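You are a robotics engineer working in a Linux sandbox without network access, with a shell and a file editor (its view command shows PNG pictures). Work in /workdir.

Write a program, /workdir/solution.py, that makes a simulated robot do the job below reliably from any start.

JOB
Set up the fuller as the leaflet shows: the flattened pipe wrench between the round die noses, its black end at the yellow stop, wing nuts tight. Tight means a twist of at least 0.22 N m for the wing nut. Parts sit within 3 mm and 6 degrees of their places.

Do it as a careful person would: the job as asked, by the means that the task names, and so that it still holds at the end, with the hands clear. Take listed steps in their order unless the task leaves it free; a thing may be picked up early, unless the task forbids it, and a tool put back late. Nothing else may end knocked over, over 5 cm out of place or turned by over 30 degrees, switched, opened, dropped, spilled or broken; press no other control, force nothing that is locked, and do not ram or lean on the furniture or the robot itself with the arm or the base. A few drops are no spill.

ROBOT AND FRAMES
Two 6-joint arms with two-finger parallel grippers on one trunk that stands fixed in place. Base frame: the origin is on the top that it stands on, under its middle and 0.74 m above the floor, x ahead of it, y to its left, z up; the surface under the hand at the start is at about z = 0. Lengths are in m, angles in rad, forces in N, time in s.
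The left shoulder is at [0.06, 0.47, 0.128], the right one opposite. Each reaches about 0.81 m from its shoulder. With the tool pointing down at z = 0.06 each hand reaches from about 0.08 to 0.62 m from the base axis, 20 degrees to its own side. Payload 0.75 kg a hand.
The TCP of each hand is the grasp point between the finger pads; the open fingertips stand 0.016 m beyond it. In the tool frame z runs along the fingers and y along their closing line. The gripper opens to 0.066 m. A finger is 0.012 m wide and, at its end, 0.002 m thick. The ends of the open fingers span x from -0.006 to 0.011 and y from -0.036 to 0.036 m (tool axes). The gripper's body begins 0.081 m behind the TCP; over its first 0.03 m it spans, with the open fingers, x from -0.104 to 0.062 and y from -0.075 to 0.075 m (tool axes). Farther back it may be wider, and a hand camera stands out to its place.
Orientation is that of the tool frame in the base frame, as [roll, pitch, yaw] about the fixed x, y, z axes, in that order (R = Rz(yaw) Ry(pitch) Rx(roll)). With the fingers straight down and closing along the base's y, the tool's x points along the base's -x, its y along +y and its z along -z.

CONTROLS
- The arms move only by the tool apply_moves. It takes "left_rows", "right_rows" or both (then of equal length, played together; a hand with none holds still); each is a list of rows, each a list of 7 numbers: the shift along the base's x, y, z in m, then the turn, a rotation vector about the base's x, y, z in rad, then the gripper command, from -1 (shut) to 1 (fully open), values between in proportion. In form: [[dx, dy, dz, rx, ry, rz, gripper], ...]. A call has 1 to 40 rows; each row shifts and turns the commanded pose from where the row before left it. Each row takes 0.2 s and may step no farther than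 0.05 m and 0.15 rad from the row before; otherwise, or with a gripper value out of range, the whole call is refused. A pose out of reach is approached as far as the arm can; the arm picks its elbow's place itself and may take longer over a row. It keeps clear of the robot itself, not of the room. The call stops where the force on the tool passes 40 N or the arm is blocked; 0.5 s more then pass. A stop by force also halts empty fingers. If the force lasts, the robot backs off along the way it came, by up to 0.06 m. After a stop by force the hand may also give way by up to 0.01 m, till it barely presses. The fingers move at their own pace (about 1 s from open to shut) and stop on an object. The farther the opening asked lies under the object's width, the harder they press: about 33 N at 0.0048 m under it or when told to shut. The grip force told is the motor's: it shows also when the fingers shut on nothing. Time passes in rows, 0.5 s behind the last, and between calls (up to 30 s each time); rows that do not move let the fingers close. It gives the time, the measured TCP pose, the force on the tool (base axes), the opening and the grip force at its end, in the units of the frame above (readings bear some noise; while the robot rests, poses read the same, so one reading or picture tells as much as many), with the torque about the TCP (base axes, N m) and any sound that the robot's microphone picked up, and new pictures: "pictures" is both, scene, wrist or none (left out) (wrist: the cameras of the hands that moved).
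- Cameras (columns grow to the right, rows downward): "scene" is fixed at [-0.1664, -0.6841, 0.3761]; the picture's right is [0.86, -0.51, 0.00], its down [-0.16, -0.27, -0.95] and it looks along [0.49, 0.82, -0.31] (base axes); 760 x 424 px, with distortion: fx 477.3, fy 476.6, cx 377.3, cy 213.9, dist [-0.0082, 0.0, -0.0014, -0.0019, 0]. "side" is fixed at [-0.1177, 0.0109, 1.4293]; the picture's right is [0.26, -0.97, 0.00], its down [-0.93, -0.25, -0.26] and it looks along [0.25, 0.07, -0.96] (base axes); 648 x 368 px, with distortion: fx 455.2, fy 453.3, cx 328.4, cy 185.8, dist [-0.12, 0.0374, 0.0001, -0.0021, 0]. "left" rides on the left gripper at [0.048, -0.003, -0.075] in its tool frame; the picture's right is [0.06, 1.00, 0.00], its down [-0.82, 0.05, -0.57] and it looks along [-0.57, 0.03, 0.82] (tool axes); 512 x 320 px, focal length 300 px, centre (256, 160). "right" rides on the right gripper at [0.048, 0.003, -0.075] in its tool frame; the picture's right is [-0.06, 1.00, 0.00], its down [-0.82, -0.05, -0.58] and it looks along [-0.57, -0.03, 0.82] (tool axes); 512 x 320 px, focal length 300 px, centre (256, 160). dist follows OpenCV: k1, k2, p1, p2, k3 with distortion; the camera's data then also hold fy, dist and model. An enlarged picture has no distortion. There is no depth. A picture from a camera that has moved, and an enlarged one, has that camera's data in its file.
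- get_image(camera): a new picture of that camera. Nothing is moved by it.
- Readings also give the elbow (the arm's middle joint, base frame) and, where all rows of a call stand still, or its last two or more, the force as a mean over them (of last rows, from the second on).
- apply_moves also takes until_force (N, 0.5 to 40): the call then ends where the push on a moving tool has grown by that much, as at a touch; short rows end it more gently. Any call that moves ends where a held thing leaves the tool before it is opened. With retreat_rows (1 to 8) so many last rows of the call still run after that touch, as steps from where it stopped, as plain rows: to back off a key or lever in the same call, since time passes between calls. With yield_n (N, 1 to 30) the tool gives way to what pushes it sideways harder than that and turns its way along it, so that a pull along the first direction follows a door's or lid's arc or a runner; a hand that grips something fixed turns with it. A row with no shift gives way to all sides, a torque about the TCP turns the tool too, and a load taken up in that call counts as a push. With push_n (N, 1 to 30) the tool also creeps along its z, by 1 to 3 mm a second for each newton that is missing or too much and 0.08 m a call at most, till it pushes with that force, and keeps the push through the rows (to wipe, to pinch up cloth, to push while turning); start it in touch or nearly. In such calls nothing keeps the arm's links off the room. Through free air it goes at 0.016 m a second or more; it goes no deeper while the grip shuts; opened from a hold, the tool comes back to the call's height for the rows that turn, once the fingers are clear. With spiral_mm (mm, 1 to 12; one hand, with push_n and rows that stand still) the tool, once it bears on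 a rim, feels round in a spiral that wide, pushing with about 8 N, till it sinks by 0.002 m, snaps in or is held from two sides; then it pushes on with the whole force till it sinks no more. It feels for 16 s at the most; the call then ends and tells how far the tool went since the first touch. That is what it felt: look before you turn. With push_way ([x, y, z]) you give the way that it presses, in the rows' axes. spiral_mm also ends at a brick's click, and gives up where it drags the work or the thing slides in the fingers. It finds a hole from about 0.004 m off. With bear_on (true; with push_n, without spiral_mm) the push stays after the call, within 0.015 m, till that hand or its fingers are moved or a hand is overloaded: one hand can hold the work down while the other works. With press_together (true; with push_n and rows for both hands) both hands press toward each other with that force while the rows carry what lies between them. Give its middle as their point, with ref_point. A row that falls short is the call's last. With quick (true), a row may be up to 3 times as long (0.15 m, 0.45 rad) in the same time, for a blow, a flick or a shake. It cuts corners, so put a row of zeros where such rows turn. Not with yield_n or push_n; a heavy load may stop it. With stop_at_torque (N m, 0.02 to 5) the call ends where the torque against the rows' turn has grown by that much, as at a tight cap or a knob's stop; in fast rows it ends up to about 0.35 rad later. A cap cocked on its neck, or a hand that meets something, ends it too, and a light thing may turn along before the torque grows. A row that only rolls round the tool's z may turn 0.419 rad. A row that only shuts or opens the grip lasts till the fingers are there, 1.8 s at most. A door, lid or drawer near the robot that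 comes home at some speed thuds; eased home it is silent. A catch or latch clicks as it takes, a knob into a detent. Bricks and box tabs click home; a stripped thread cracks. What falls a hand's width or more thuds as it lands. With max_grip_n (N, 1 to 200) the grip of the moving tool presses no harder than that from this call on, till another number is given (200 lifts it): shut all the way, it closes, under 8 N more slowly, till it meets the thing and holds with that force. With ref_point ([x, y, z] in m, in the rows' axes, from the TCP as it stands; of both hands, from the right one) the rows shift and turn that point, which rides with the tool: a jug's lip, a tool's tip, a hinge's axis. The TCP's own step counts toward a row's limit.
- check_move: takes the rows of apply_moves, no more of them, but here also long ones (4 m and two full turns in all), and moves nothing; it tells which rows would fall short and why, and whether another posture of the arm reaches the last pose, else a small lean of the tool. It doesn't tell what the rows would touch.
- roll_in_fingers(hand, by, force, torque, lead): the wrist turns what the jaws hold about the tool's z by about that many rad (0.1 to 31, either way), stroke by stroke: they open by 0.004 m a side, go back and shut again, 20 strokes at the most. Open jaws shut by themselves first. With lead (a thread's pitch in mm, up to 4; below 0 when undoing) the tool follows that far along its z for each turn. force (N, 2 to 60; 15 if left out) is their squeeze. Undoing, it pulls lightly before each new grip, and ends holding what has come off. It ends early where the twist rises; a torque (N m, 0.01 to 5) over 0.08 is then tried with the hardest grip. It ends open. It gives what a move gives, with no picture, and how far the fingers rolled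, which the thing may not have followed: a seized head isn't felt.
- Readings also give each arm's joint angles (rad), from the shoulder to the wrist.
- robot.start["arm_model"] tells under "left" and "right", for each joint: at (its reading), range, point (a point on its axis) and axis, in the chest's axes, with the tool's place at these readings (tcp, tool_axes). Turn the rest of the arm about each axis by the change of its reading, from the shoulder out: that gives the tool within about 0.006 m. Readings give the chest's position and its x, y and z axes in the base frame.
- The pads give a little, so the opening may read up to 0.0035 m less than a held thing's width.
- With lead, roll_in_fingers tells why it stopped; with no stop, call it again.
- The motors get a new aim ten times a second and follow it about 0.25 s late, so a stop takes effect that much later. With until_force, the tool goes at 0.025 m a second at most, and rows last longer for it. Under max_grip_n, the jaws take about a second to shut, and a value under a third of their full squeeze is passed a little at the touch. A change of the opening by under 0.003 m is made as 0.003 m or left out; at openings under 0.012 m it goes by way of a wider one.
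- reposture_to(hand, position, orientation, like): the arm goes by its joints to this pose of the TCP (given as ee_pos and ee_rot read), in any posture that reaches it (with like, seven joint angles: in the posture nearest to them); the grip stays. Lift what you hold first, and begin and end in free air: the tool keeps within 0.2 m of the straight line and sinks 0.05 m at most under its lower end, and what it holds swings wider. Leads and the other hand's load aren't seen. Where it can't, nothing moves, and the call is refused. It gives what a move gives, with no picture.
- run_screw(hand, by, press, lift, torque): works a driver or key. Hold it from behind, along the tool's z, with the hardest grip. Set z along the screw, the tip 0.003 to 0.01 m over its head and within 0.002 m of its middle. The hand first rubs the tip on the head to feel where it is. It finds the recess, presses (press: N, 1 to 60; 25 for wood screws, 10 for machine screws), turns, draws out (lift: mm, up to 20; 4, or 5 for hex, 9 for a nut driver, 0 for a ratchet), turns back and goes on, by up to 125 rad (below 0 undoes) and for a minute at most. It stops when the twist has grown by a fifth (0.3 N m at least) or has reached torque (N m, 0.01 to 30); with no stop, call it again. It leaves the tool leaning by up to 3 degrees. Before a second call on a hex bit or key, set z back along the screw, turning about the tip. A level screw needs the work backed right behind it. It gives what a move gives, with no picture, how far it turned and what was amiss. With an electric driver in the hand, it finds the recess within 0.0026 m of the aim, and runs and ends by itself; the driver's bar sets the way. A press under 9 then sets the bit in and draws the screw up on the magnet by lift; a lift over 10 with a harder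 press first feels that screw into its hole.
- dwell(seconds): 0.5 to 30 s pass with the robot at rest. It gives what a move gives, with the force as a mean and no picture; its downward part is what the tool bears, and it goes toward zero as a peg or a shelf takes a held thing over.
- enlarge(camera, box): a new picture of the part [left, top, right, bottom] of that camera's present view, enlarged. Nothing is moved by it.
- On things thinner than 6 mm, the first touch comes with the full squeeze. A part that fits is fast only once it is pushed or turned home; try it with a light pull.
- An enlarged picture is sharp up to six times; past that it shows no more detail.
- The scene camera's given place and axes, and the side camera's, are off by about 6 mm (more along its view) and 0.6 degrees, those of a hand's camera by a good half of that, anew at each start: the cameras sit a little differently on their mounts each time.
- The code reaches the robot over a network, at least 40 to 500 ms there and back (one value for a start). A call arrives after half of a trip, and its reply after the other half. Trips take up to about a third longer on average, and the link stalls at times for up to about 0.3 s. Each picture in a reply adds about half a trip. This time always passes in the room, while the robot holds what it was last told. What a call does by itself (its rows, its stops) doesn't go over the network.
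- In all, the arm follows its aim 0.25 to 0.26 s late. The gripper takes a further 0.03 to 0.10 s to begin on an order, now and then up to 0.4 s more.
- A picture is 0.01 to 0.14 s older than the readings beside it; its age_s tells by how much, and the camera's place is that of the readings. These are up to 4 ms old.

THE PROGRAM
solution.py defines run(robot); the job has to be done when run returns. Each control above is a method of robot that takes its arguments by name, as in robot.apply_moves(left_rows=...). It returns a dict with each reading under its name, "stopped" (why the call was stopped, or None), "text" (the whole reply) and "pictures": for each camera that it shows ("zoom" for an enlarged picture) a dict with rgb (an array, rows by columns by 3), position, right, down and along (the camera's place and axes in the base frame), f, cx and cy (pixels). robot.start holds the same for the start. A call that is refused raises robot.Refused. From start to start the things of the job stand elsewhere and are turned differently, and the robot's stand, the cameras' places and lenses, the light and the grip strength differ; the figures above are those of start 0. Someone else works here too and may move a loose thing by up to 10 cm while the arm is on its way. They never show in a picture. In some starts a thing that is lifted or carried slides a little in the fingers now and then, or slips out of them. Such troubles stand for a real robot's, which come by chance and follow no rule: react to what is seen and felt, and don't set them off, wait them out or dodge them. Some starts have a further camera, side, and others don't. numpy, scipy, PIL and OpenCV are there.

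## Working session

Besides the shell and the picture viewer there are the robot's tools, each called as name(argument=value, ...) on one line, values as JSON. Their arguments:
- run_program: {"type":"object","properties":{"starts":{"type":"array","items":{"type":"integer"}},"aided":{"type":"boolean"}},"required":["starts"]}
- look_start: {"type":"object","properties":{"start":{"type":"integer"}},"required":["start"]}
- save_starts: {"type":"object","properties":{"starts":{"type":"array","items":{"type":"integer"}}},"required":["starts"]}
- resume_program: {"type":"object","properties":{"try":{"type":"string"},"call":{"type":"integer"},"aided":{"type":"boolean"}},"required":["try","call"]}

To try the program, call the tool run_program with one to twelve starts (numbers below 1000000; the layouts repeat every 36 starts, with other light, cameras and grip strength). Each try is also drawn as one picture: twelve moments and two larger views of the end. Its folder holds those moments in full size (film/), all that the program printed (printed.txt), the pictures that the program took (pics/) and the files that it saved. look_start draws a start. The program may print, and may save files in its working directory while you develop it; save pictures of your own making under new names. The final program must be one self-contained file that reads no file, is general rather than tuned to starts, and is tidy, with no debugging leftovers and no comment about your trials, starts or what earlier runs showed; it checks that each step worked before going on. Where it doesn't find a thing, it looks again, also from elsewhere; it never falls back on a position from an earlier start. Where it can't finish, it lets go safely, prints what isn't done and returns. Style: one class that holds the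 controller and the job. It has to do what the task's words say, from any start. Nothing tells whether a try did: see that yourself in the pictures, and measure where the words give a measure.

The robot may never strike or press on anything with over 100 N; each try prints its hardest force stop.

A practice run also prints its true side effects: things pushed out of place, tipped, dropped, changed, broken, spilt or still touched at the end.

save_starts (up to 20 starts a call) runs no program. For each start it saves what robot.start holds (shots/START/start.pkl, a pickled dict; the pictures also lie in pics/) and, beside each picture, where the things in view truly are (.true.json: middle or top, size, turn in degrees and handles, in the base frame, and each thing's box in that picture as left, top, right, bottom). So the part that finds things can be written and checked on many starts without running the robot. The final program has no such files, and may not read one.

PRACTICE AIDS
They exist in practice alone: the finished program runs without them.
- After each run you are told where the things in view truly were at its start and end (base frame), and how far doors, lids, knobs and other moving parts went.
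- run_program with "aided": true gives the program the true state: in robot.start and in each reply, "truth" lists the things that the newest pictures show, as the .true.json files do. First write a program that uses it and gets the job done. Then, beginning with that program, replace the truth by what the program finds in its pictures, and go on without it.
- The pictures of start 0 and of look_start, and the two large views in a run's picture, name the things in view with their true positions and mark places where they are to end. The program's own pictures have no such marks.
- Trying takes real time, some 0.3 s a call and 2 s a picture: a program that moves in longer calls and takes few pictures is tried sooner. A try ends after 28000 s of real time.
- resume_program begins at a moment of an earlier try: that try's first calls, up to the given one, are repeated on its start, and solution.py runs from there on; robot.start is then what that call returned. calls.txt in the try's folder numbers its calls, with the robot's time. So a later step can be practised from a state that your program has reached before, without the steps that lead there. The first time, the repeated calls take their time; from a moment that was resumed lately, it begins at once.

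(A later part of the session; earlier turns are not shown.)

View /tmp/a.png

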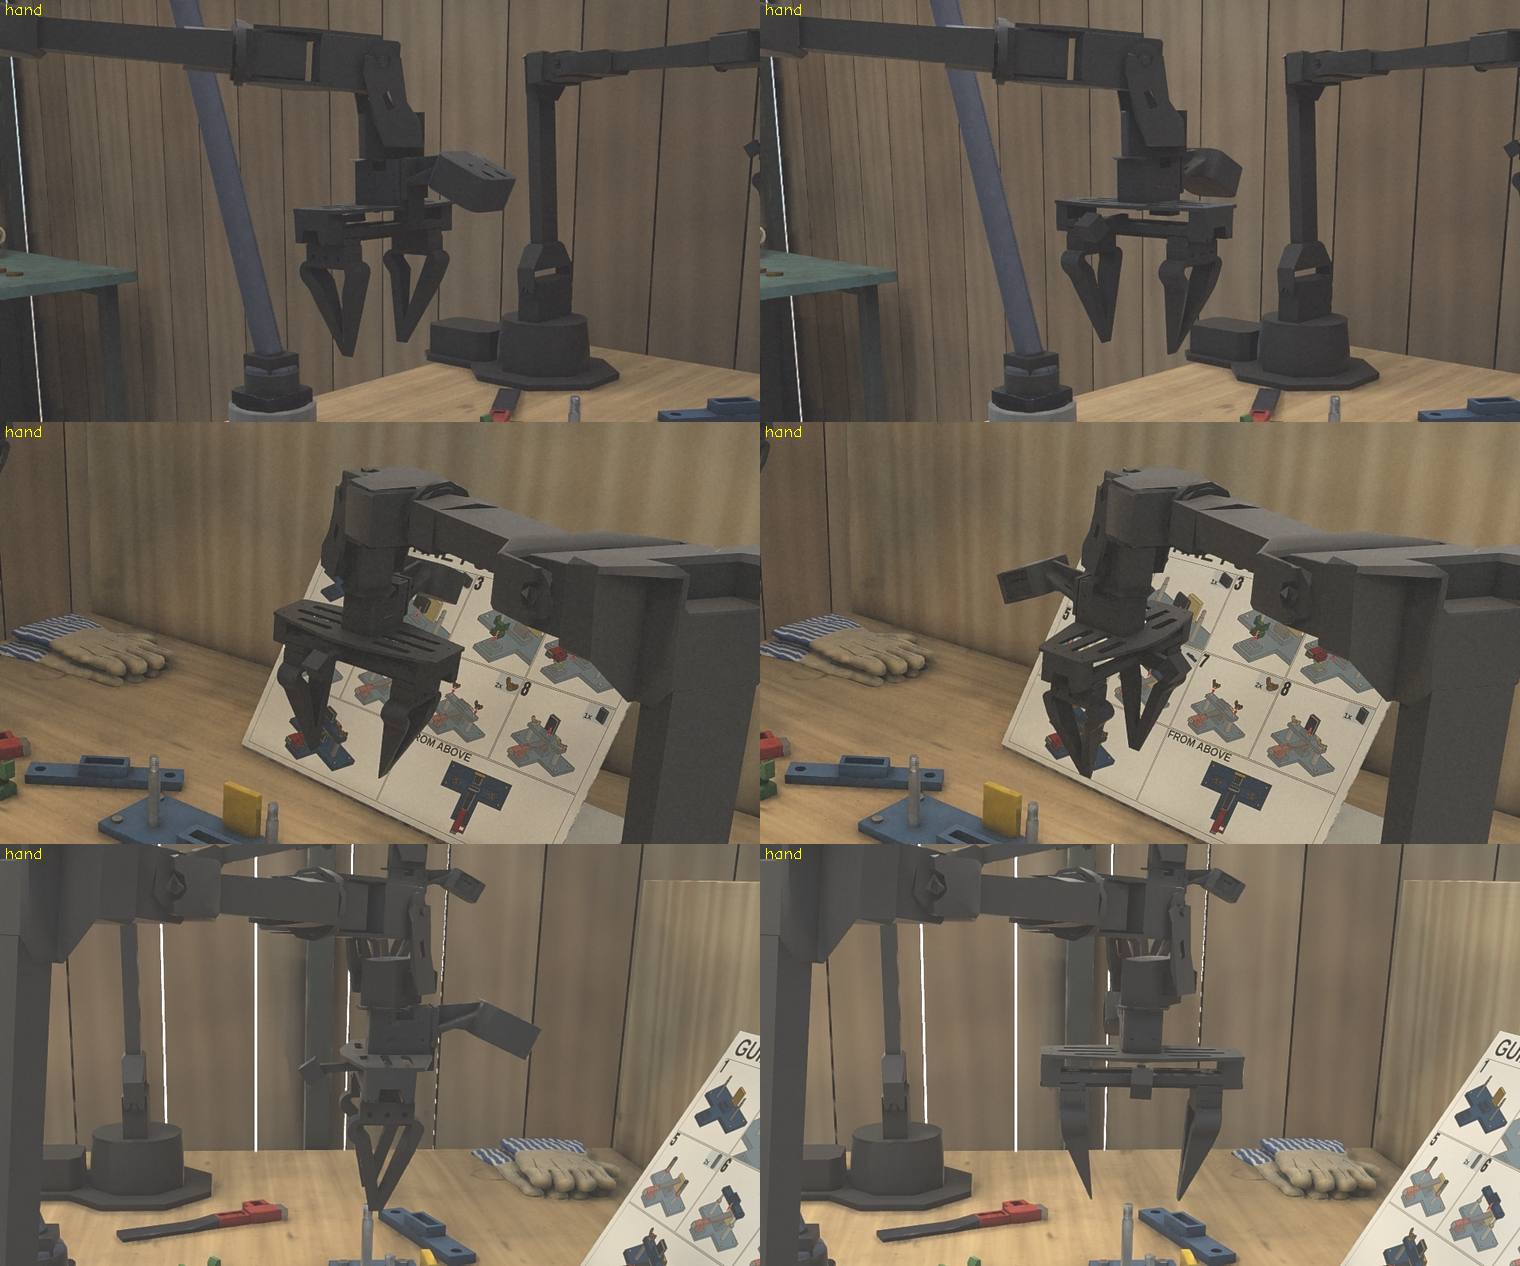

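View /tmp/b.png

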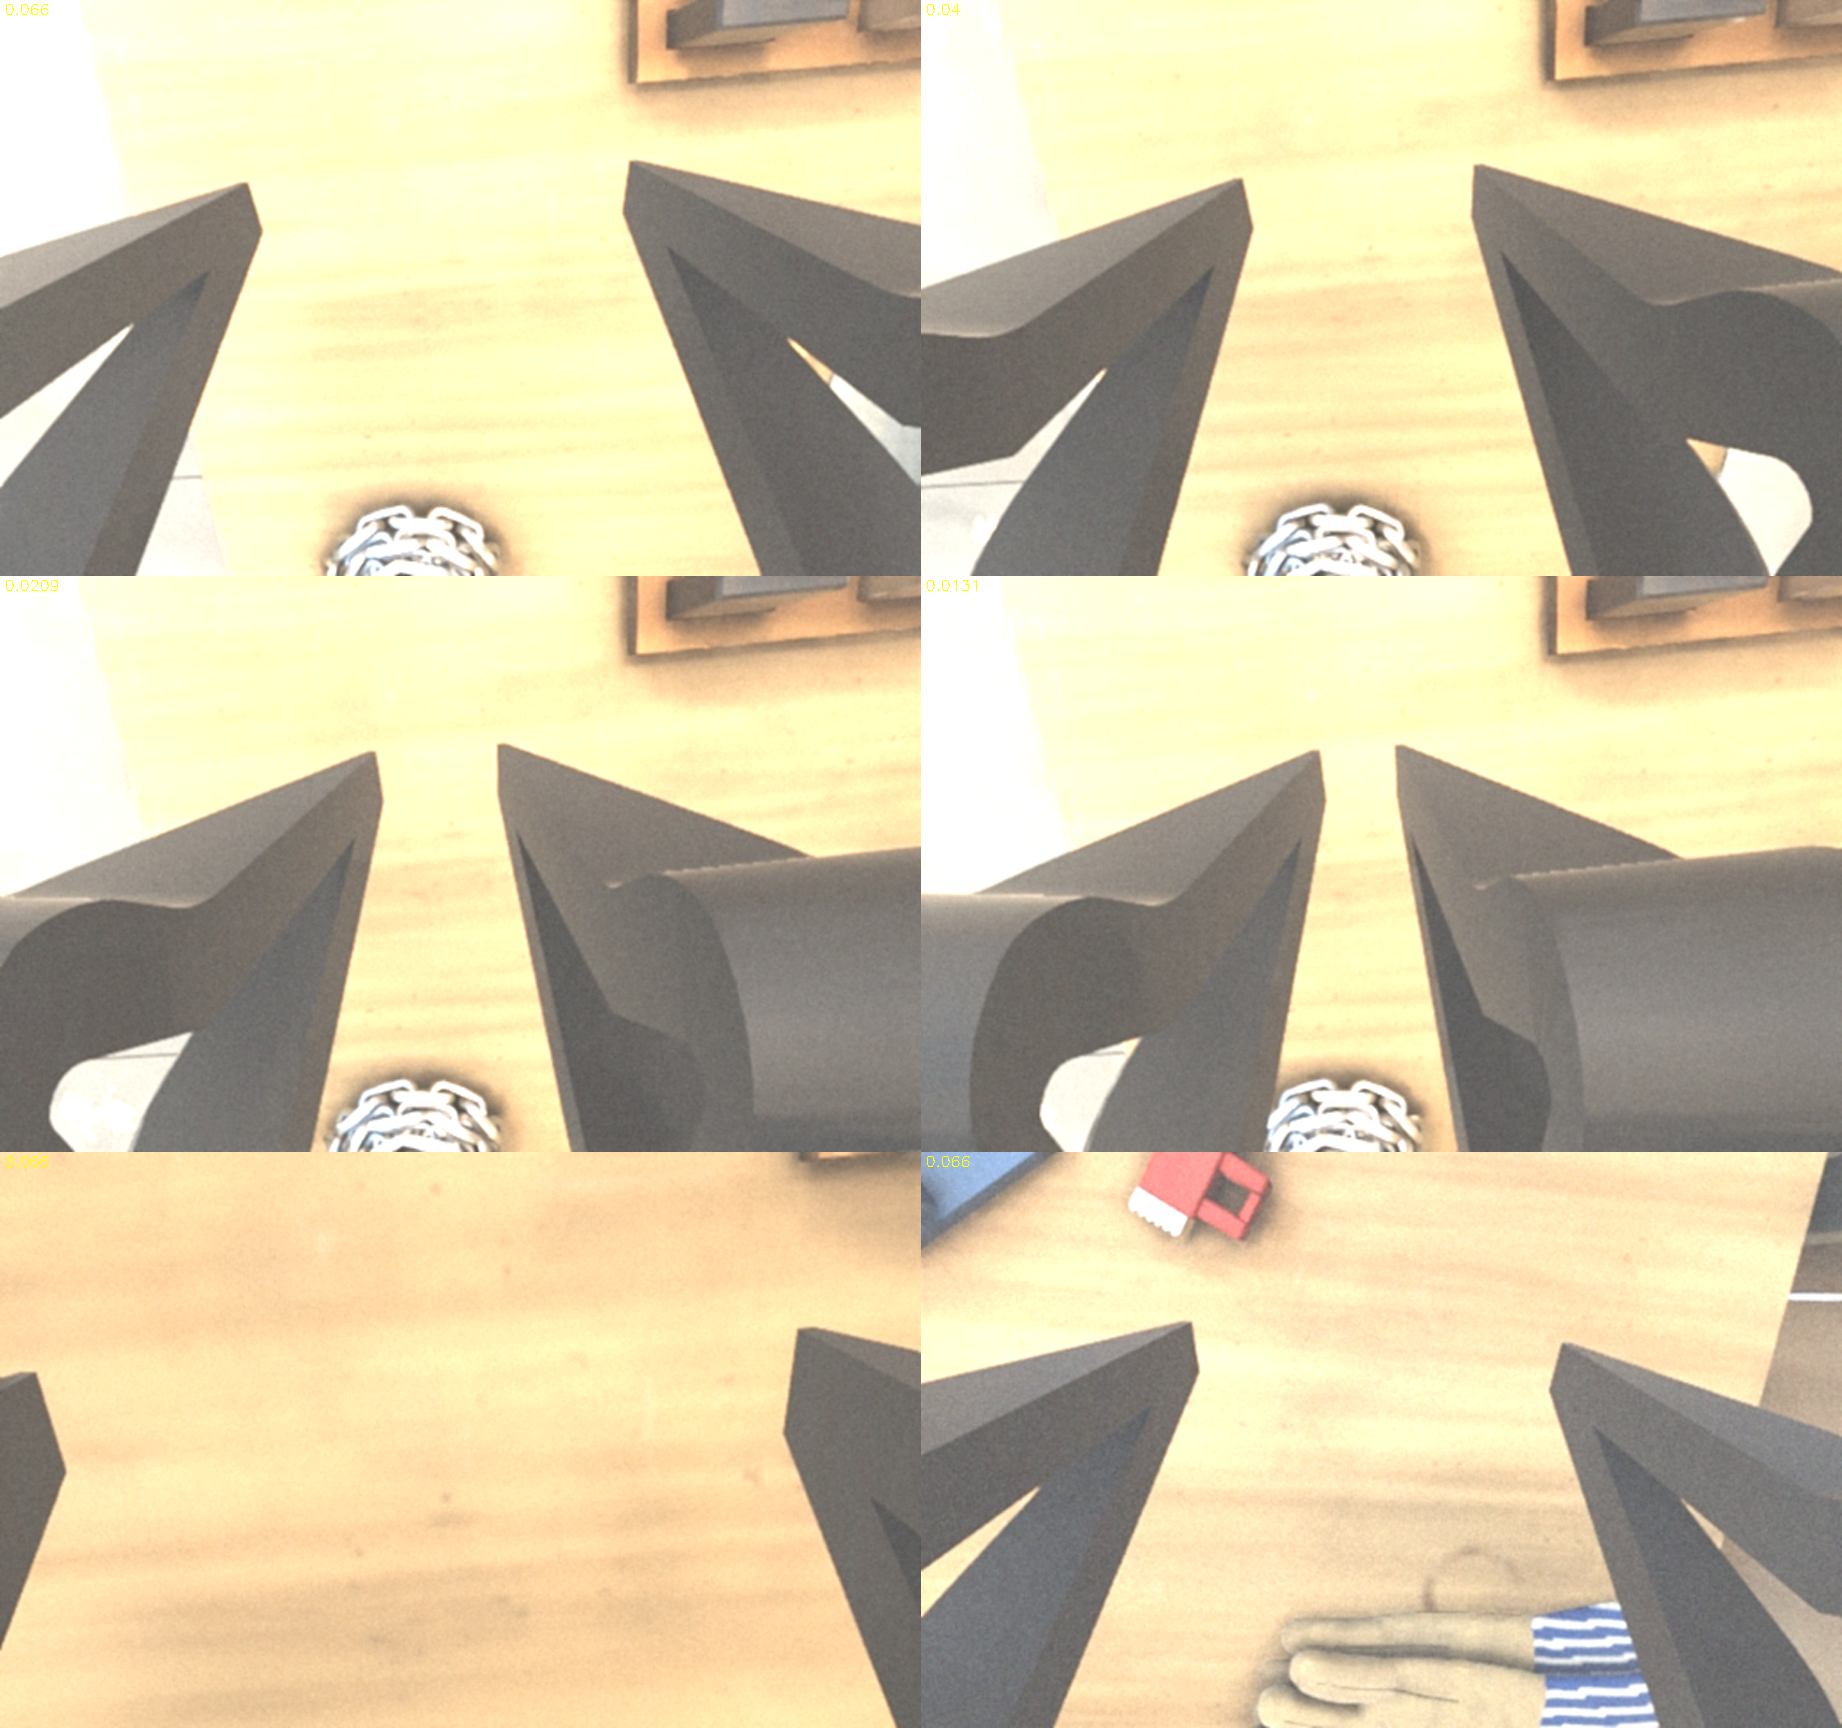

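```bash
cd /workdir; ls; ls src dev runs; cat src/a_geometry.py
```

```text
dev
pics
runs
shots
solution.py
src
start0
dev:
P.json
calib.py
e1.py
e2.py
e3.py
e4.py
exp_base.py
kin.py
models0.py
util.py

runs:
003_start3
004_start3
005_start3
005_start39
006_start25
006_start26
006_start29
006_start5
007_start25
007_start26
007_start31

src:
a_geometry.py
import itertools
from types import SimpleNamespace as Record

import cv2
import numpy as np
from scipy.spatial import ConvexHull
from scipy.spatial.transform import Rotation

MM = 0.001
DEG = np.pi / 180
X, Y, Z = np.eye(3)


# ---------------------------------------------------------------- poses (4 x 4 matrices)

def turn(vector):
    return cv2.Rodrigues(np.asarray(vector, float))[0]


def turn_vector(matrix):
    return Rotation.from_matrix(matrix).as_rotvec()


def pose(place=(0, 0, 0), axes=None):
    result = np.eye(4)
    result[:3, 3] = place
    if axes is not None:
        result[:3, :3] = axes
    return result


def spun(vector):
    return pose(axes=turn(vector))


def inverse(frame):
    return pose(-frame[:3, :3].T @ frame[:3, 3], frame[:3, :3].T)


def carry(frame, points):
    return np.asarray(points) @ frame[:3, :3].T + frame[:3, 3]


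def nudged(frame, step):
    """The frame shifted by step[:3] and turned about its own origin by step[3:]."""
    step = np.r_[step, np.zeros(6 - len(step))]
    return pose(frame[:3, 3] + step[:3], turn(step[3:]) @ frame[:3, :3])


def gap(start, end):
    """The step that nudges start onto end."""
    return np.r_[end[:3, 3] - start[:3, 3], turn_vector(end[:3, :3] @ start[:3, :3].T)]


def length(vector):
    return float(np.linalg.norm(vector))


def unit(vectors):
    return vectors / (np.linalg.norm(vectors, axis=-1, keepdims=True) + 1e-12)


# ---------------------------------------------------------------- shapes built of convex solids

def solid(points_mm, paint):
    points = np.asarray(points_mm, float) * MM
    hull = ConvexHull(points)
    _, first, face_of = np.unique(hull.equations.round(6) + 0.0, axis=0, return_index=True, return_inverse=True)
    return Record(points=points, hull=hull, planes=hull.equations[first], face_of=face_of.ravel(), paint=paint)


def block(xs, ys, zs, paint):
    return solid(list(itertools.product(xs, ys, zs)), paint)


def circle(radius, sides=32):
    angles = np.arange(sides) * 2 * np.pi / sides
    return radius * np.c_[np.cos(angles), np.sin(angles)]


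def post(x, y, rings, paint, sides=32):
    """An upright round solid through rings of (radius, height)."""
    return solid([(x + u, y + v, z) for radius, z in rings for u, v in circle(radius, sides)], paint)


def collar(x, inner, outer, zs, paint):
    """Four walls round a rectangular opening; inner and outer are half sizes."""
    walls = [block((x + s * inner[0], x + s * outer[0]), (-outer[1], outer[1]), zs, paint) for s in (1, -1)]
    return walls + [block((x - inner[0], x + inner[0]), (s * inner[1], s * outer[1]), zs, paint) for s in (1, -1)]


def depth_in(piece, points):
    return -(points @ piece.planes[:, :3].T + piece.planes[:, 3]).max(axis=1)


def covered(solids, points):
    return np.any([depth_in(piece, points) > 0 for piece in solids] + [np.zeros(len(points), bool)], axis=0)


def edge_samples(piece, others, spacing):
    """Rows of point, direction and the two face normals, along those edges of a solid that show."""
    rows = []
    for facet, corners in enumerate(piece.hull.simplices):
        for corner, neighbour in enumerate(piece.hull.neighbors[facet]):
            one, two = piece.face_of[facet], piece.face_of[neighbour]
            if one < two:
                a, b = piece.points[np.delete(corners, corner)]
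                count = int(length(b - a) / spacing + 0.4321) or 1
                for share in (np.arange(count) + 0.5) / count:
                    rows.append(np.r_[a + share * (b - a), unit(b - a), piece.planes[one, :3], piece.planes[two, :3]])
    rows = np.array(rows)
    points, normals, hair = rows[:, :3], (rows[:, 6:9], rows[:, 9:]), 0.03 * MM
    alike = [other for other in others if other.paint == piece.paint]
    shows = np.zeros(len(rows), bool)
    for normal, other in (normals, normals[::-1]):
        outward = unit(other - normal * (other * normal).sum(axis=1, keepdims=True))
        bare = ~covered(others, points + hair * (normal - 3 * outward))
        flush = covered(alike, points + hair * (3 * outward - normal)) & ~covered(others, points + hair * (3 * outward + normal))
        shows |= bare & ~flush
    return rows[shows]


def face_samples(piece, others, spacing):
    """Rows of point and normal, spread evenly over the bare faces of a solid."""
    corners = piece.points[piece.hull.simplices]
    areas = np.linalg.norm(np.cross(corners[:, 1] - corners[:, 0], corners[:, 2] - corners[:, 0]), axis=1) / 2
    count = int(areas.sum() / spacing ** 2) + 4
    facets = np.searchsorted(np.cumsum(areas), (np.arange(count) + 0.5) / count * areas.sum())
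    u, v = np.sqrt(np.arange(1, count + 1) * 0.7548777 % 1), np.arange(1, count + 1) * 0.5698403 % 1
    points = np.einsum("nk,nkd->nd", np.c_[1 - u, u * (1 - v), u * v], corners[facets])
    normals = piece.hull.equations[facets, :3]
    return np.c_[points, normals][~covered(others, points + 0.03 * MM * normals)]


def shape(solids, bores=(), spacing=2.0):
    """A thing's model. Bores are the mouths of round holes: (x, y, z, radius, facing up or down)."""
    spacing *= MM
    edges, faces, paints = [], [], []
    for piece in solids:
        others = [other for other in solids if other is not piece]
        edges.append(edge_samples(piece, others, spacing))
        faces.append(face_samples(piece, others, 1.5 * spacing))
        paints += [piece.paint] * len(faces[-1])
    faces, paints = np.vstack(faces), np.array(paints)
    for x, y, z, radius, facing in bores:
        centre, ring = np.array([x, y, z]) * MM, np.c_[circle(1, 24), np.zeros(24)]
        edges.append(np.c_[centre + radius * MM * ring, np.cross(Z, ring), np.tile(facing * Z, (24, 1)), np.tile(-facing * Z, (24, 1)) * 0])
        keep = np.linalg.norm(faces[:, :3] - centre, axis=1) > radius * MM
        faces, paints = faces[keep], paints[keep]
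    edges = np.vstack(edges)
    corners = np.vstack([piece.points for piece in solids])
    return Record(solids=solids, edges=edges, smooth=(edges[:, 6:9] * edges[:, 9:]).sum(axis=1) > 0.9,
                  faces=faces, paints=paints, corners=corners[ConvexHull(corners).vertices])


def hidden(solids, points, eye):
    """Which points have one of the solids between them and the eye."""
    result = np.zeros(len(points), bool)
    for piece in solids:
        near = points @ piece.planes[:, :3].T + piece.planes[:, 3] + 0.05 * MM
        far = piece.planes[:, :3] @ eye + piece.planes[:, 3] + 0.05 * MM
        share = near / np.where(near == far, 1e-12, near - far)
        enter = np.where(near > 0, np.where(far > 0, 2, share), 0).max(axis=1)
        leave = np.where((near <= 0) & (far > 0), share, 1).min(axis=1)
        result |= enter < leave
    return result
```

```bash
cd /workdir; cat dev/exp_base.py dev/kin.py dev/util.py dev/models0.py; cat dev/P.json
```

```text
import numpy as np, cv2, pickle, time
from scipy.spatial.transform import Rotation as Rot
DOWN=np.diag([-1.,1,-1])
def Rz(a): return Rot.from_euler('z',a,degrees=True).as_matrix()
def Rx(a): return Rot.from_euler('x',a,degrees=True).as_matrix()
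def Ry(a): return Rot.from_euler('y',a,degrees=True).as_matrix()
class X:
    def __init__(s,robot):
        s.r=robot; s.last=robot.start; s.log=[('start',robot.start)]
        s.cmd={h:s.pose(h) for h in ('left','right')}; s.g={'left':1,'right':1}
    def pose(s,h):
        return np.array(s.last[h+'_ee_pos']),Rot.from_euler('xyz',s.last[h+'_ee_rot']).as_matrix()
    def go(s,h,p,R=None,g=None,step=0.03,rest=1,tag='',quiet=False,**kw):
        p0,R0=s.cmd[h]; p=np.array(p,float); R=R0 if R is None else R
        if g is not None: s.g[h]=g
        w=Rot.from_matrix(R@R0.T).as_rotvec(); d=p-p0
        n=int(max(1,np.ceil(np.linalg.norm(d)/step),np.ceil(np.linalg.norm(w)/0.12)))
        rows=[[*(d/n),*(w/n),s.g[h]]]*n+[[0]*6+[s.g[h]]]*rest
        t=time.time()
        for i in range(0,len(rows),40):
            s.last=s.r.apply_moves(**{h+'_rows':[list(map(float,r)) for r in rows[i:i+40]]},**kw)
        s.cmd[h]=(p,R)
        q,Q=s.pose(h)
        if not quiet: print(tag,h,'cmd',p.round(4),'err',((q-p)*1000).round(1),'rot',np.degrees(Rot.from_matrix(Q@R.T).as_rotvec()).round(2),'F',s.last[h+'_ft_force'],'M',s.last[h+'_moment'],'w',s.last[h+'_width'],s.last['stopped'],'t',s.last['t'],'real %.1f'%(time.time()-t))
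        s.log.append((tag,dict(s.last,cmd=(p,R),hand=h)))
        return s.last
    def pic(s,h,tag,box=None):
        t=time.time()
        r=s.r.get_image(camera=h) if box is None else s.r.enlarge(camera=h,box=box)
        s.log.append((tag,dict(s.last,pictures=r['pictures'],hand=h)))
        print('  pic',tag,'real %.1f'%(time.time()-t))
        return list(r['pictures'].values())[0]
    def save(s):
        pickle.dump(s.log,open('log.pkl','wb'))
import numpy as np
from scipy.spatial.transform import Rotation as Rot
IDX=[0,1,3,4,5,6]
def mk(start,h):
    m=start['arm_model'][h]; c=np.array(start['chest position'])
    ax=np.array(m['axis'])[IDX]; ax/=np.linalg.norm(ax,axis=1)[:,None]
    U,_,V=np.linalg.svd(np.array(m['tool_axes']).T)
    return dict(q0=np.array(m['at'])[IDX],pt=np.array(m['point'])[IDX]+c,ax=ax,p=np.array(m['tcp'])+c,R=U@V)
def fk(m,q):
    R=np.eye(3); t=np.zeros(3); A=[];P=[]
    for a,p,d in zip(m['ax'],m['pt'],q-m['q0']):
        A.append(R@a);P.append(R@p+t)
        r=Rot.from_rotvec(a*d).as_matrix()
        t=t+R@(p-r@p); R=R@r
    p=R@m['p']+t; A=np.array(A);P=np.array(P)
    return p,R@m['R'],np.vstack([np.cross(A,p-P).T,A.T])
def ik(m,p,R,q):
    q=np.array(q,float)
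    for _ in range(30):
        a,B,J=fk(m,q); e=np.r_[p-a,Rot.from_matrix(R@B.T).as_rotvec()]
        d=np.linalg.solve(J.T@J+1e-6*np.eye(6),J.T@e); q+=d*min(1,0.4/max(1e-9,abs(d).max()))
        if abs(d).max()<1e-7:break
    return q
import pickle,glob,cv2,numpy as np
def last_run(): return sorted(glob.glob('/workdir/runs/*'))[-1]
def load(run): return pickle.load(open(run+'/log.pkl','rb'))
def pics(log): 
    out=[]
    for tag,r in log[1:]:
        for c,p in r.get('pictures',{}).items(): out.append((tag,r,p))
    return out
def sheet(ims,cols,path,scale=1,labels=None):
    h,w=ims[0].shape[:2]
    ims=[cv2.resize(np.ascontiguousarray(i[:,:,::-1]),(int(w*scale),int(h*scale)),interpolation=cv2.INTER_CUBIC if scale>1 else cv2.INTER_AREA) for i in ims]
    if labels is not None:
        for i,l in zip(ims,labels): cv2.putText(i,str(l),(4,14),0,0.5,(0,255,255),1)
    while len(ims)%cols: ims.append(ims[0]*0)
    cv2.imwrite(path,np.vstack([np.hstack(ims[r:r+cols]) for r in range(0,len(ims),cols)]))
P0=dict(
 base=dict(hx0=-45,hx1=45,hy=125,t=12,tx=-135,ty=35,ci0=8,ci1=23,co0=15,co1=31,ch=24,fx=-100,fi0=13,fi1=17,fo0=19,fo1=23,fh=24,sy=76,sr=6,sh=76,tr=5,th=92,px0=38,px1=46,py=22,ph=57,bc=10,bx=31,by=110,br=6.3,bh=15),
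 guide=dict(t=12,ci0=8,ci1=23,co0=14,co1=29,hy=76,hr=6.8),
 sleeve=dict(ro=11,ri=7,h=54),
 nut=dict(r=10.5,h=11,ri=5.5,t=2.5,x0=7,z0=3,x1=16,z1=5,x2=22,z2=15,x3=20,z3=22,x4=15,z4=24,x5=7,z5=11),
 rest=dict(fx=12,fy=16,fh=13,nx=7,ny=7,nh=26,bx=7,bh=34,ey=14,eh=41,ty=18,by=21),
 wrench=dict(x0=-109,w0=15,t0=4,x1=-25,w1=15,t1=4,x2=15,w2=12.5,zb=2,zt=14,x3=58,w3=15,x4=100,w4=14,zj0=1,zj1=15,lx0=68,lx1=98,ly=-34,yc=0,hx0=76,hx1=90,hy=-28),
 rack=dict(hx=55,hy=75,h=16,tx=11,ty=96,tt=3,dx=35,dy=40),
)
def build(n,p):
    p=Record(**p)
    if n=='base':
        s=[block((p.hx0,p.hx1),(-p.hy,p.hy),(0,p.t),'blue'),block((p.tx,p.hx0),(-p.ty,p.ty),(0,p.t),'blue'),block((p.px0,p.px1),(-p.py,p.py),(p.t,p.ph),'yellow')]
        s+=collar(0,(p.ci0,p.ci1),(p.co0,p.co1),(p.t,p.ch),'blue')+collar(p.fx,(p.fi0,p.fi1),(p.fo0,p.fo1),(p.t,p.fh),'blue')
        for k in(1,-1):
            s+=[post(0,k*p.sy,[(p.sr,p.t),(p.sr,p.sh)],'steel'),post(0,k*p.sy,[(p.tr,p.sh),(p.tr,p.th)],'steel')]
            s+=[post(p.bc+j*p.bx,k*p.by,[(p.br,p.t),(p.br,p.bh)],'steel',6) for j in (1,-1)]
        return shape(s,spacing=3)
    if n=='guide':
        s=collar(0,(p.ci0,p.ci1),(17,90),(0,p.t),'blue')+collar(0,(p.ci0,p.ci1),(p.co0,p.co1),(p.t,26),'blue')
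        return shape(s,[(0,k*p.hy,p.t,p.hr,1) for k in(1,-1)],spacing=3)
    if n=='sleeve':
        return shape([post(0,0,[(p.ro,0),(p.ro,p.h)],'steel')],[(0,0,p.h,p.ri,1)])
    if n=='nut':
        w=[(p.x0,p.z0),(p.x1,p.z1),(p.x2,p.z2),(p.x3,p.z3),(p.x4,p.z4),(p.x5,p.z5)]
        return shape([post(0,0,[(p.r,0),(p.r,p.h)],'brass')]+[solid([(k*x,j*p.t,z) for x,z in w for j in(1,-1)],'brass') for k in(1,-1)],[(0,0,p.h,p.ri,1)],spacing=1.5)
    if n=='rest':
        s=[block((-p.fx,p.fx),(-p.fy,p.fy),(0,p.fh),'green'),block((-p.nx,p.nx),(-p.ny,p.ny),(p.fh,p.nh),'green'),block((-p.bx,p.bx),(-p.by,p.by),(p.nh,p.bh),'green')]
        s+=[solid([(j*p.bx,k*y,z) for j in(1,-1) for y,z in[(p.ey,p.bh),(p.by,p.bh),(p.by,46),(p.ty,46),(p.ey,p.eh)]],'green') for k in(1,-1)]
        return shape(s,spacing=1.5)
    if n=='wrench':
        s=[solid([(x,p.yc+j*w,z) for x,w,zs in[(p.x0,p.w0,(0,p.t0)),(p.x1,p.w1,(0,p.t1))] for j in(1,-1) for z in zs],'black'),
           solid([(x,p.yc+j*w,z) for x,w,zs in[(p.x1,p.w1,(0,p.t1)),(p.x2,p.w2,(p.zb,p.zt))] for j in(1,-1) for z in zs],'black'),
           block((p.x2,p.x3),(p.yc-p.w2,p.yc+p.w2),(0,16),'red'),block((p.x3,p.x4),(p.yc-p.w3,p.yc+p.w3),(0,16),'red'),block((p.x4,109),(p.yc-p.w4,p.yc+p.w4),(p.zj0,p.zj1),'steel'),
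           block((p.lx0,p.hx0),(p.yc+p.w3,-p.ly),(0,16),'red'),block((p.hx1,p.lx1),(p.yc+p.w3,-p.ly),(0,16),'red'),block((p.hx0,p.hx1),(-p.hy,-p.ly),(0,16),'red')]
        return shape(s,spacing=3)
    if n=='rack':
        s=[block((-p.hx,p.hx),(-p.hy,p.hy),(0,p.h),'wood')]+[block((-p.tx,p.tx),(k*p.hy,k*p.ty),(0,p.tt),'black') for k in(1,-1)]
        s+=[block((p.dx-7,p.dx+7),(p.dy-22,p.dy+22),(p.h,68),'steel'),block((-p.dx-7,-p.dx+7),(-p.dy-22,-p.dy+22),(p.h,38),'steel'),block((p.dx-7,p.dx+7),(-p.dy-22,-p.dy+22),(p.h,68),'black')]
        s+=[solid([(-p.dx+u,p.dy+j*22,z) for j in(1,-1) for u,z in [(7,p.h),(-7,p.h)]+[(7*np.cos(a),31+7*np.sin(a)) for a in np.linspace(0,np.pi,13)]],'black')]
        return shape(s,spacing=3)
{"base": {"hx0": -34.343, "hx1": 59.355, "hy": 124.633, "t": 11.769, "tx": -127.137, "ty": 34.872, "ci0": 7.632, "ci1": 22.619, "co0": 15.763, "co1": 30.753, "ch": 24.257, "fx": -99.612, "fi0": 12.619, "fi1": 16.634, "fo0": 18.763, "fo1": 22.764, "fh": 24.316, "sy": 74.904, "sr": 5.931, "sh": 77.204, "tr": 4.5, "th": 92.297, "px0": 46.516, "px1": 55.272, "py": 21.635, "ph": 60.706, "bc": 12.39, "bx": 32.387, "by": 109.874, "br": 6.228, "bh": 16.178}, "guide": {"t": 11.839, "ci0": 7.653, "ci1": 22.687, "co0": 12.848, "co1": 27.853, "hy": 75.182, "hr": 6.642}, "sleeve": {"ro": 10.917, "ri": 6.571, "h": 53.464}, "nut": {"r": 10.155, "h": 11.688, "ri": 5.546, "t": 2.224, "x0": 7.312, "z0": 1.805, "x1": 15.986, "z1": 5.93, "x2": 21.992, "z2": 14.009, "x3": 21.938, "z3": 21.579, "x4": 13.555, "z4": 24.926, "x5": 7.505, "z5": 12.256}, "rest": {"fx": 11.972, "fy": 15.739, "fh": 14.015, "nx": 6.63, "ny": 7.806, "nh": 26.385, "bx": 6.95, "bh": 33.604, "ey": 13.496, "eh": 40.909, "ty": 16.95, "by": 21.001}, "wrench": {"x0": -108.198, "w0": 14.995, "t0": 4.781, "x1":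 -29.131, "w1": 15.278, "t1": 3.832, "x2": 16.879, "w2": 11.621, "zb": 2.889, "zt": 13.378, "x3": 58.715, "w3": 13.078, "x4": 99.707, "w4": 12.951, "zj0": -0.615, "zj1": 15.599, "lx0": 65.979, "lx1": 95.947, "ly": -33.386, "yc": -1.391, "hx0": 74.011, "hx1": 88.104, "hy": -28.974}, "rack": {"hx": 54.65, "hy": 75.125, "h": 16.758, "tx": 12.061, "ty": 97.138, "tt": 2.965, "dx": 35.054, "dy": 40.188}}
```

```bash
cd /workdir; cat dev/calib.py; cat dev/e4.py
```

```text
import sys; sys.path.insert(0,'/workdir/dev')
from util import *
exec(open('/workdir/src/a_geometry.py').read()); exec(open('/workdir/dev/models0.py').read())
import json,os
if os.path.exists('/workdir/dev/P.json'):
    for k,v in json.load(open('/workdir/dev/P.json')).items(): P0[k].update({a:b for a,b in v.items() if a in P0[k]})
def cam(p): 
    U,_,V=np.linalg.svd(np.c_[p['right'],p['down'],p['along']]); return pose(p['position'],U@V)
def visible(m,T):  # T model in camera
    eye=inverse(T)[:3,3]; d=eye-m.edges[:,:3]
    a=(d*m.edges[:,6:9]).sum(1)>0; b=(d*m.edges[:,9:]).sum(1)>0
    ok=np.where(m.smooth,a!=b,a|b); i=np.flatnonzero(ok)
    return i[~hidden(m.solids,m.edges[i,:3],eye)]
def proj(p,Q): return Q[:,:2]/Q[:,2:]*p['f']+[p['cx']-.5,p['cy']-.5]
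def measure(p,m,T,L):
    i=visible(m,T); Q=carry(T,m.edges[i,:3]); uv=proj(p,Q); t=unit(proj(p,Q+1e-4*m.edges[i,3:6]@T[:3,:3].T)-uv); n=np.c_[-t[:,1],t[:,0]]
    H,W=p['rgb'].shape[:2]; k=(uv>L+3).all(1)&(uv<[W-L-4,H-L-4]).all(1)&(Q[:,2]>0.01); i,uv,t,n=i[k],uv[k],t[k],n[k]
    if not len(i): return i,uv,n,np.zeros(0),np.zeros(0)
    if 'im' not in p: p['im']=cv2.GaussianBlur(p['rgb'].astype(np.float32),(0,0),0.8)
    s=np.arange(-L-1,L+1.01,0.5); pr=0
    for o in(-2,0,2):
        g=(uv[:,None]+s[None,:,None]*n[:,None]+o*t[:,None]).astype(np.float32); pr=pr+cv2.remap(p['im'],g[...,0],g[...,1],cv2.INTER_CUBIC)/3
    G=np.linalg.norm(pr[:,2:]-pr[:,:-2],axis=2); s=s[1:-1]
    pk=(G[:,1:-1]>=G[:,:-2])&(G[:,1:-1]>G[:,2:]); sc=np.where(pk,np.minimum(G[:,1:-1],12)*np.exp(-0.5*(s[1:-1]/(0.6*L))**2),0); j=sc.argmax(1)+1; r=np.arange(len(j))
    a,b,c=G[r,j-1],G[r,j],G[r,j+1]; off=s[j]+0.25*(a-c)/np.minimum(a-2*b+c,-1e-6)
    return i,uv,n,off,np.where(sc.max(1)>0,np.clip((b-1.5)/5,0,1),0)
def draw(p,m,T,sc=1):
    im=cv2.resize(p['rgb'],None,fx=sc,fy=sc,interpolation=cv2.INTER_CUBIC); im=np.clip(im*1.4,0,255).astype(np.uint8); i=visible(m,T); Q=carry(T,m.edges[i,:3])
    for u in (proj(p,Q[Q[:,2]>0.01])+.5)*sc-.5:
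        if abs(u).max()<5000: cv2.circle(im,(int(u[0]*16),int(u[1]*16)),10,(255,0,255),-1,cv2.LINE_AA,4)
    return im
NAMES={'base':('base','studl','studr','pocket','front'),'guide':('die guide',),'sleeve':('spacer sleeve',),'nut':('wing nut',),'rest':('stock rest',),'wrench':('flattened pipe wrench',),'rack':('rack','short round-nosed die','long round-nosed die')}
def dataset(n):
    out=[]
    for s in(5,25,26,29):
        L=load(f'/workdir/runs/006_start{s}'); tr=L[0][1]['truth']; d=[t for t in tr if t['name'].startswith('short round')][0]['centre']; cnt={}
        for tag,r,p in pics(L):
            c,nm=tag.split(' ',1)
            if nm not in NAMES[n]: continue
            k=cnt[tag]=cnt.get(tag,-1)+1
            if n=='base': T=pose([d[0]+0.04,d[1]+0.275,0])
            elif n=='rack': T=pose([d[0]+0.035,d[1]-0.04,0])
            else:
                t=[t for t in tr if t['name']==nm][k]; yaw=t['yaw']+{'guide':90,'rest':90,'wrench':-90}.get(n,0)
                T=pose([*t['centre'][:2],0],turn(Z*yaw*DEG))
                if n=='wrench': T=T@pose([0,-0.0095,0])
            out.append(Record(p=p,T=inverse(cam(p))@T,tag=f'{s} {tag}',W=T)); out[-1].T0=out[-1].T.copy()
    return out
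def shift_init(d,m,rad=70):
    p=d.p; i=visible(m,d.T); Q=carry(d.T,m.edges[i,:3]); uv=proj(p,Q); t=unit(proj(p,Q+1e-4*m.edges[i,3:6]@d.T[:3,:3].T)-uv)
    im=cv2.GaussianBlur(p['rgb'].astype(np.float32),(0,0),2.5); gx=cv2.Sobel(im,-1,1,0)/8; gy=cv2.Sobel(im,-1,0,1)/8
    H,W=im.shape[:2]; S=0
    for b in range(8):
        a=b*np.pi/8; nn=np.array([np.cos(a),np.sin(a)]); E=np.minimum(np.linalg.norm(gx*nn[0]+gy*nn[1],axis=2),4)-np.minimum(np.linalg.norm(-gx*nn[1]+gy*nn[0],axis=2),4)
        k=(abs(t@nn)<np.sin(np.pi/16))&(uv>0).all(1)&(uv<[W-1,H-1]).all(1); M=np.zeros((H,W),np.float32); np.add.at(M,(uv[k,1].round().astype(int),uv[k,0].round().astype(int)),1)
        S=S+cv2.matchTemplate(cv2.copyMakeBorder(E.astype(np.float32),rad,rad,rad,rad,cv2.BORDER_CONSTANT),M,cv2.TM_CCORR)
    j,i=np.unravel_index(S.argmax(),S.shape); d.T[:2,3]+=np.array([i-rad,j-rad])*d.T[2,3]/p['f']
def solve(n,D,sched,free=True,fixed=()):
    P=P0[n]; keys=[k for k in P if k not in fixed] if free else []
    for L in sched:
        m=build(n,P); ms=[]
        for k in keys:
            m2=build(n,dict(P,**{k:P[k]+0.01}))
            from scipy.spatial import cKDTree
            dd,j=cKDTree(m2.edges[:,:3]).query(m.edges[:,:3]); v=(m2.edges[j,:3]-m.edges[:,:3])/0.01; v[dd>5e-5]=0; ms.append(v)
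        N=len(keys)+6*len(D); A=np.zeros((N,N)); b=np.zeros(N); rs=[]
        for a,d in enumerate(D):
            i,uv,nn,off,w=measure(d.p,m,d.T,L); sl=slice(len(keys)+6*a,len(keys)+6*a+6)
            if len(i):
                Q=carry(d.T,m.edges[i,:3]); g=np.c_[nn,-(nn*Q[:,:2]).sum(1)/Q[:,2]]*d.p['f']/Q[:,2:]
                J=np.zeros((len(i),N)); J[:,sl]=np.c_[g,np.cross(Q-d.T[:3,3],g)]
                for k,v in enumerate(ms): J[:,k]=(g*(v[i]@d.T[:3,:3].T)).sum(1)
                w=w/(1+(off/(0.3*L))**2)**2; A+=J.T@(J*w[:,None]); b+=J.T@(w*off); rs.append(off[w>0.1])
            W=np.diag(1/np.array([.02,.02,.006,.008,.008,.008])**2)*4; A[sl,sl]+=W; b[sl]+=W@gap(d.T,d.T0)
        A[:len(keys),:len(keys)]+=np.eye(len(keys))*3
        x=np.linalg.solve(A,b)
        for k,v in zip(keys,x): P[k]=float(round(P[k]+v,3))
        for a,d in enumerate(D): d.T=nudged(d.T,x[len(keys)+6*a:][:6])
    print(n,'rms',np.sqrt(np.mean(np.concatenate(rs)**2)).round(2),{k:round(v,1) for k,v in P.items()})
def save(n):
    f='/workdir/dev/P.json'; d=json.load(open(f)) if os.path.exists(f) else {}; d[n]=P0[n]; json.dump(d,open(f,'w'))
def show(n,D,path,cols=3,sc=1,crop=None):
    m=build(n,P0[n]); ims=[]
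    for d in D:
        im=draw(d.p,m,d.T,sc); uv=proj(d.p,carry(d.T,m.corners.mean(0)[None]))[0]*sc; w,h=crop or (640,370)
        ims.append(cv2.getRectSubPix(im,(w,h),(float(round(np.clip(uv[0],w/2,im.shape[1]-w/2))+.5),float(round(np.clip(uv[1],h/2,im.shape[0]-h/2))+.5))))
    sheet(ims,cols,path,1,[d.tag for d in D])
def run(robot):
    x=X(robot); rng=np.random.default_rng(1)
    T={t['name']:t for t in robot.start['truth']}
    d=np.array(T['short round-nosed die']['centre']); b=np.array([d[0]+0.035,d[1]+0.28,0])
    def ok(h,p,R):
        p0,R0=x.cmd[h]; w=Rot.from_matrix(R@R0.T).as_rotvec()
        return 'every row' in robot.check_move(**{h+'_rows':[[float(v) for v in [*(p-p0),*w,1]]]})['text']
    def proj(p,P):
        R=np.array([p['right'],p['down'],p['along']]); Y=(np.array(P)-p['position'])@R.T
        return Y[:2]/Y[2]*p['f']+[p['cx'],p['cy']],Y[2]
    for h,s in(('right',-1),('left',1)):
        m=mk(robot.start,h)
        x.go(h,[0.3,0.3*s,0.24],DOWN,quiet=True)
        n=0
        for k in range(300):
            yaw=-s*55+rng.uniform(-110,110); R=Rx(rng.uniform(-20,20))@Ry(rng.uniform(-20,20))@Rz(yaw)@DOWN
            aim=b+[rng.uniform(-.04,.02),rng.uniform(-.05,.05),0.02]; look=R@np.array([-0.35,0,0.94])
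            p=aim-look*rng.uniform(0.2,0.3)-R@np.array([0.048,0,-0.075])
            if p[2]<0.135 or p[0]>b[0]+0.03 or not ok(h,p,R): continue
            x.go(h,p,R,quiet=True,step=0.045); x.pic(h,'base'); n+=1
            if n==14: break
        x.go(h,[0.3,0.3*s,0.2],DOWN,quiet=True)
        for k in range(3):
            x.go(h,[0.3+0.03*k,(0.3+0.05*k)*s,0.2-0.03*k],Rz(-s*40*k)@DOWN,quiet=True); x.pic(h,'side')
        x.go(h,[0.42,0.45*s,0.2],Ry(20)@DOWN,quiet=True)
        for g in(1,0.5,0.2,-0.1,-0.35,-0.6,-1,1):
            x.go(h,x.cmd[h][0],g=g,rest=1,quiet=True); x.pic(h,'finger')
        x.pic(h,'fzoom',[128,40,384,200])
        if h=='right':
          for yaw in(0,90):
            x.go(h,[0.3,-0.15,0.2],Rz(yaw)@DOWN,quiet=True)
            p=robot.start['pictures']['scene']; uv,z=proj(p,x.cmd[h][0]+[0,0,0.09]); r=0.16*p['f']/z
            x.pic('scene','hand',[int(v) for v in np.clip([uv[0]-r*1.8,uv[1]-r,uv[0]+r*1.8,uv[1]+r],0,[760,424,760,424])])
        x.go(h,[0.35,0.47*s,0.25],DOWN,quiet=True)
    x.save()
```

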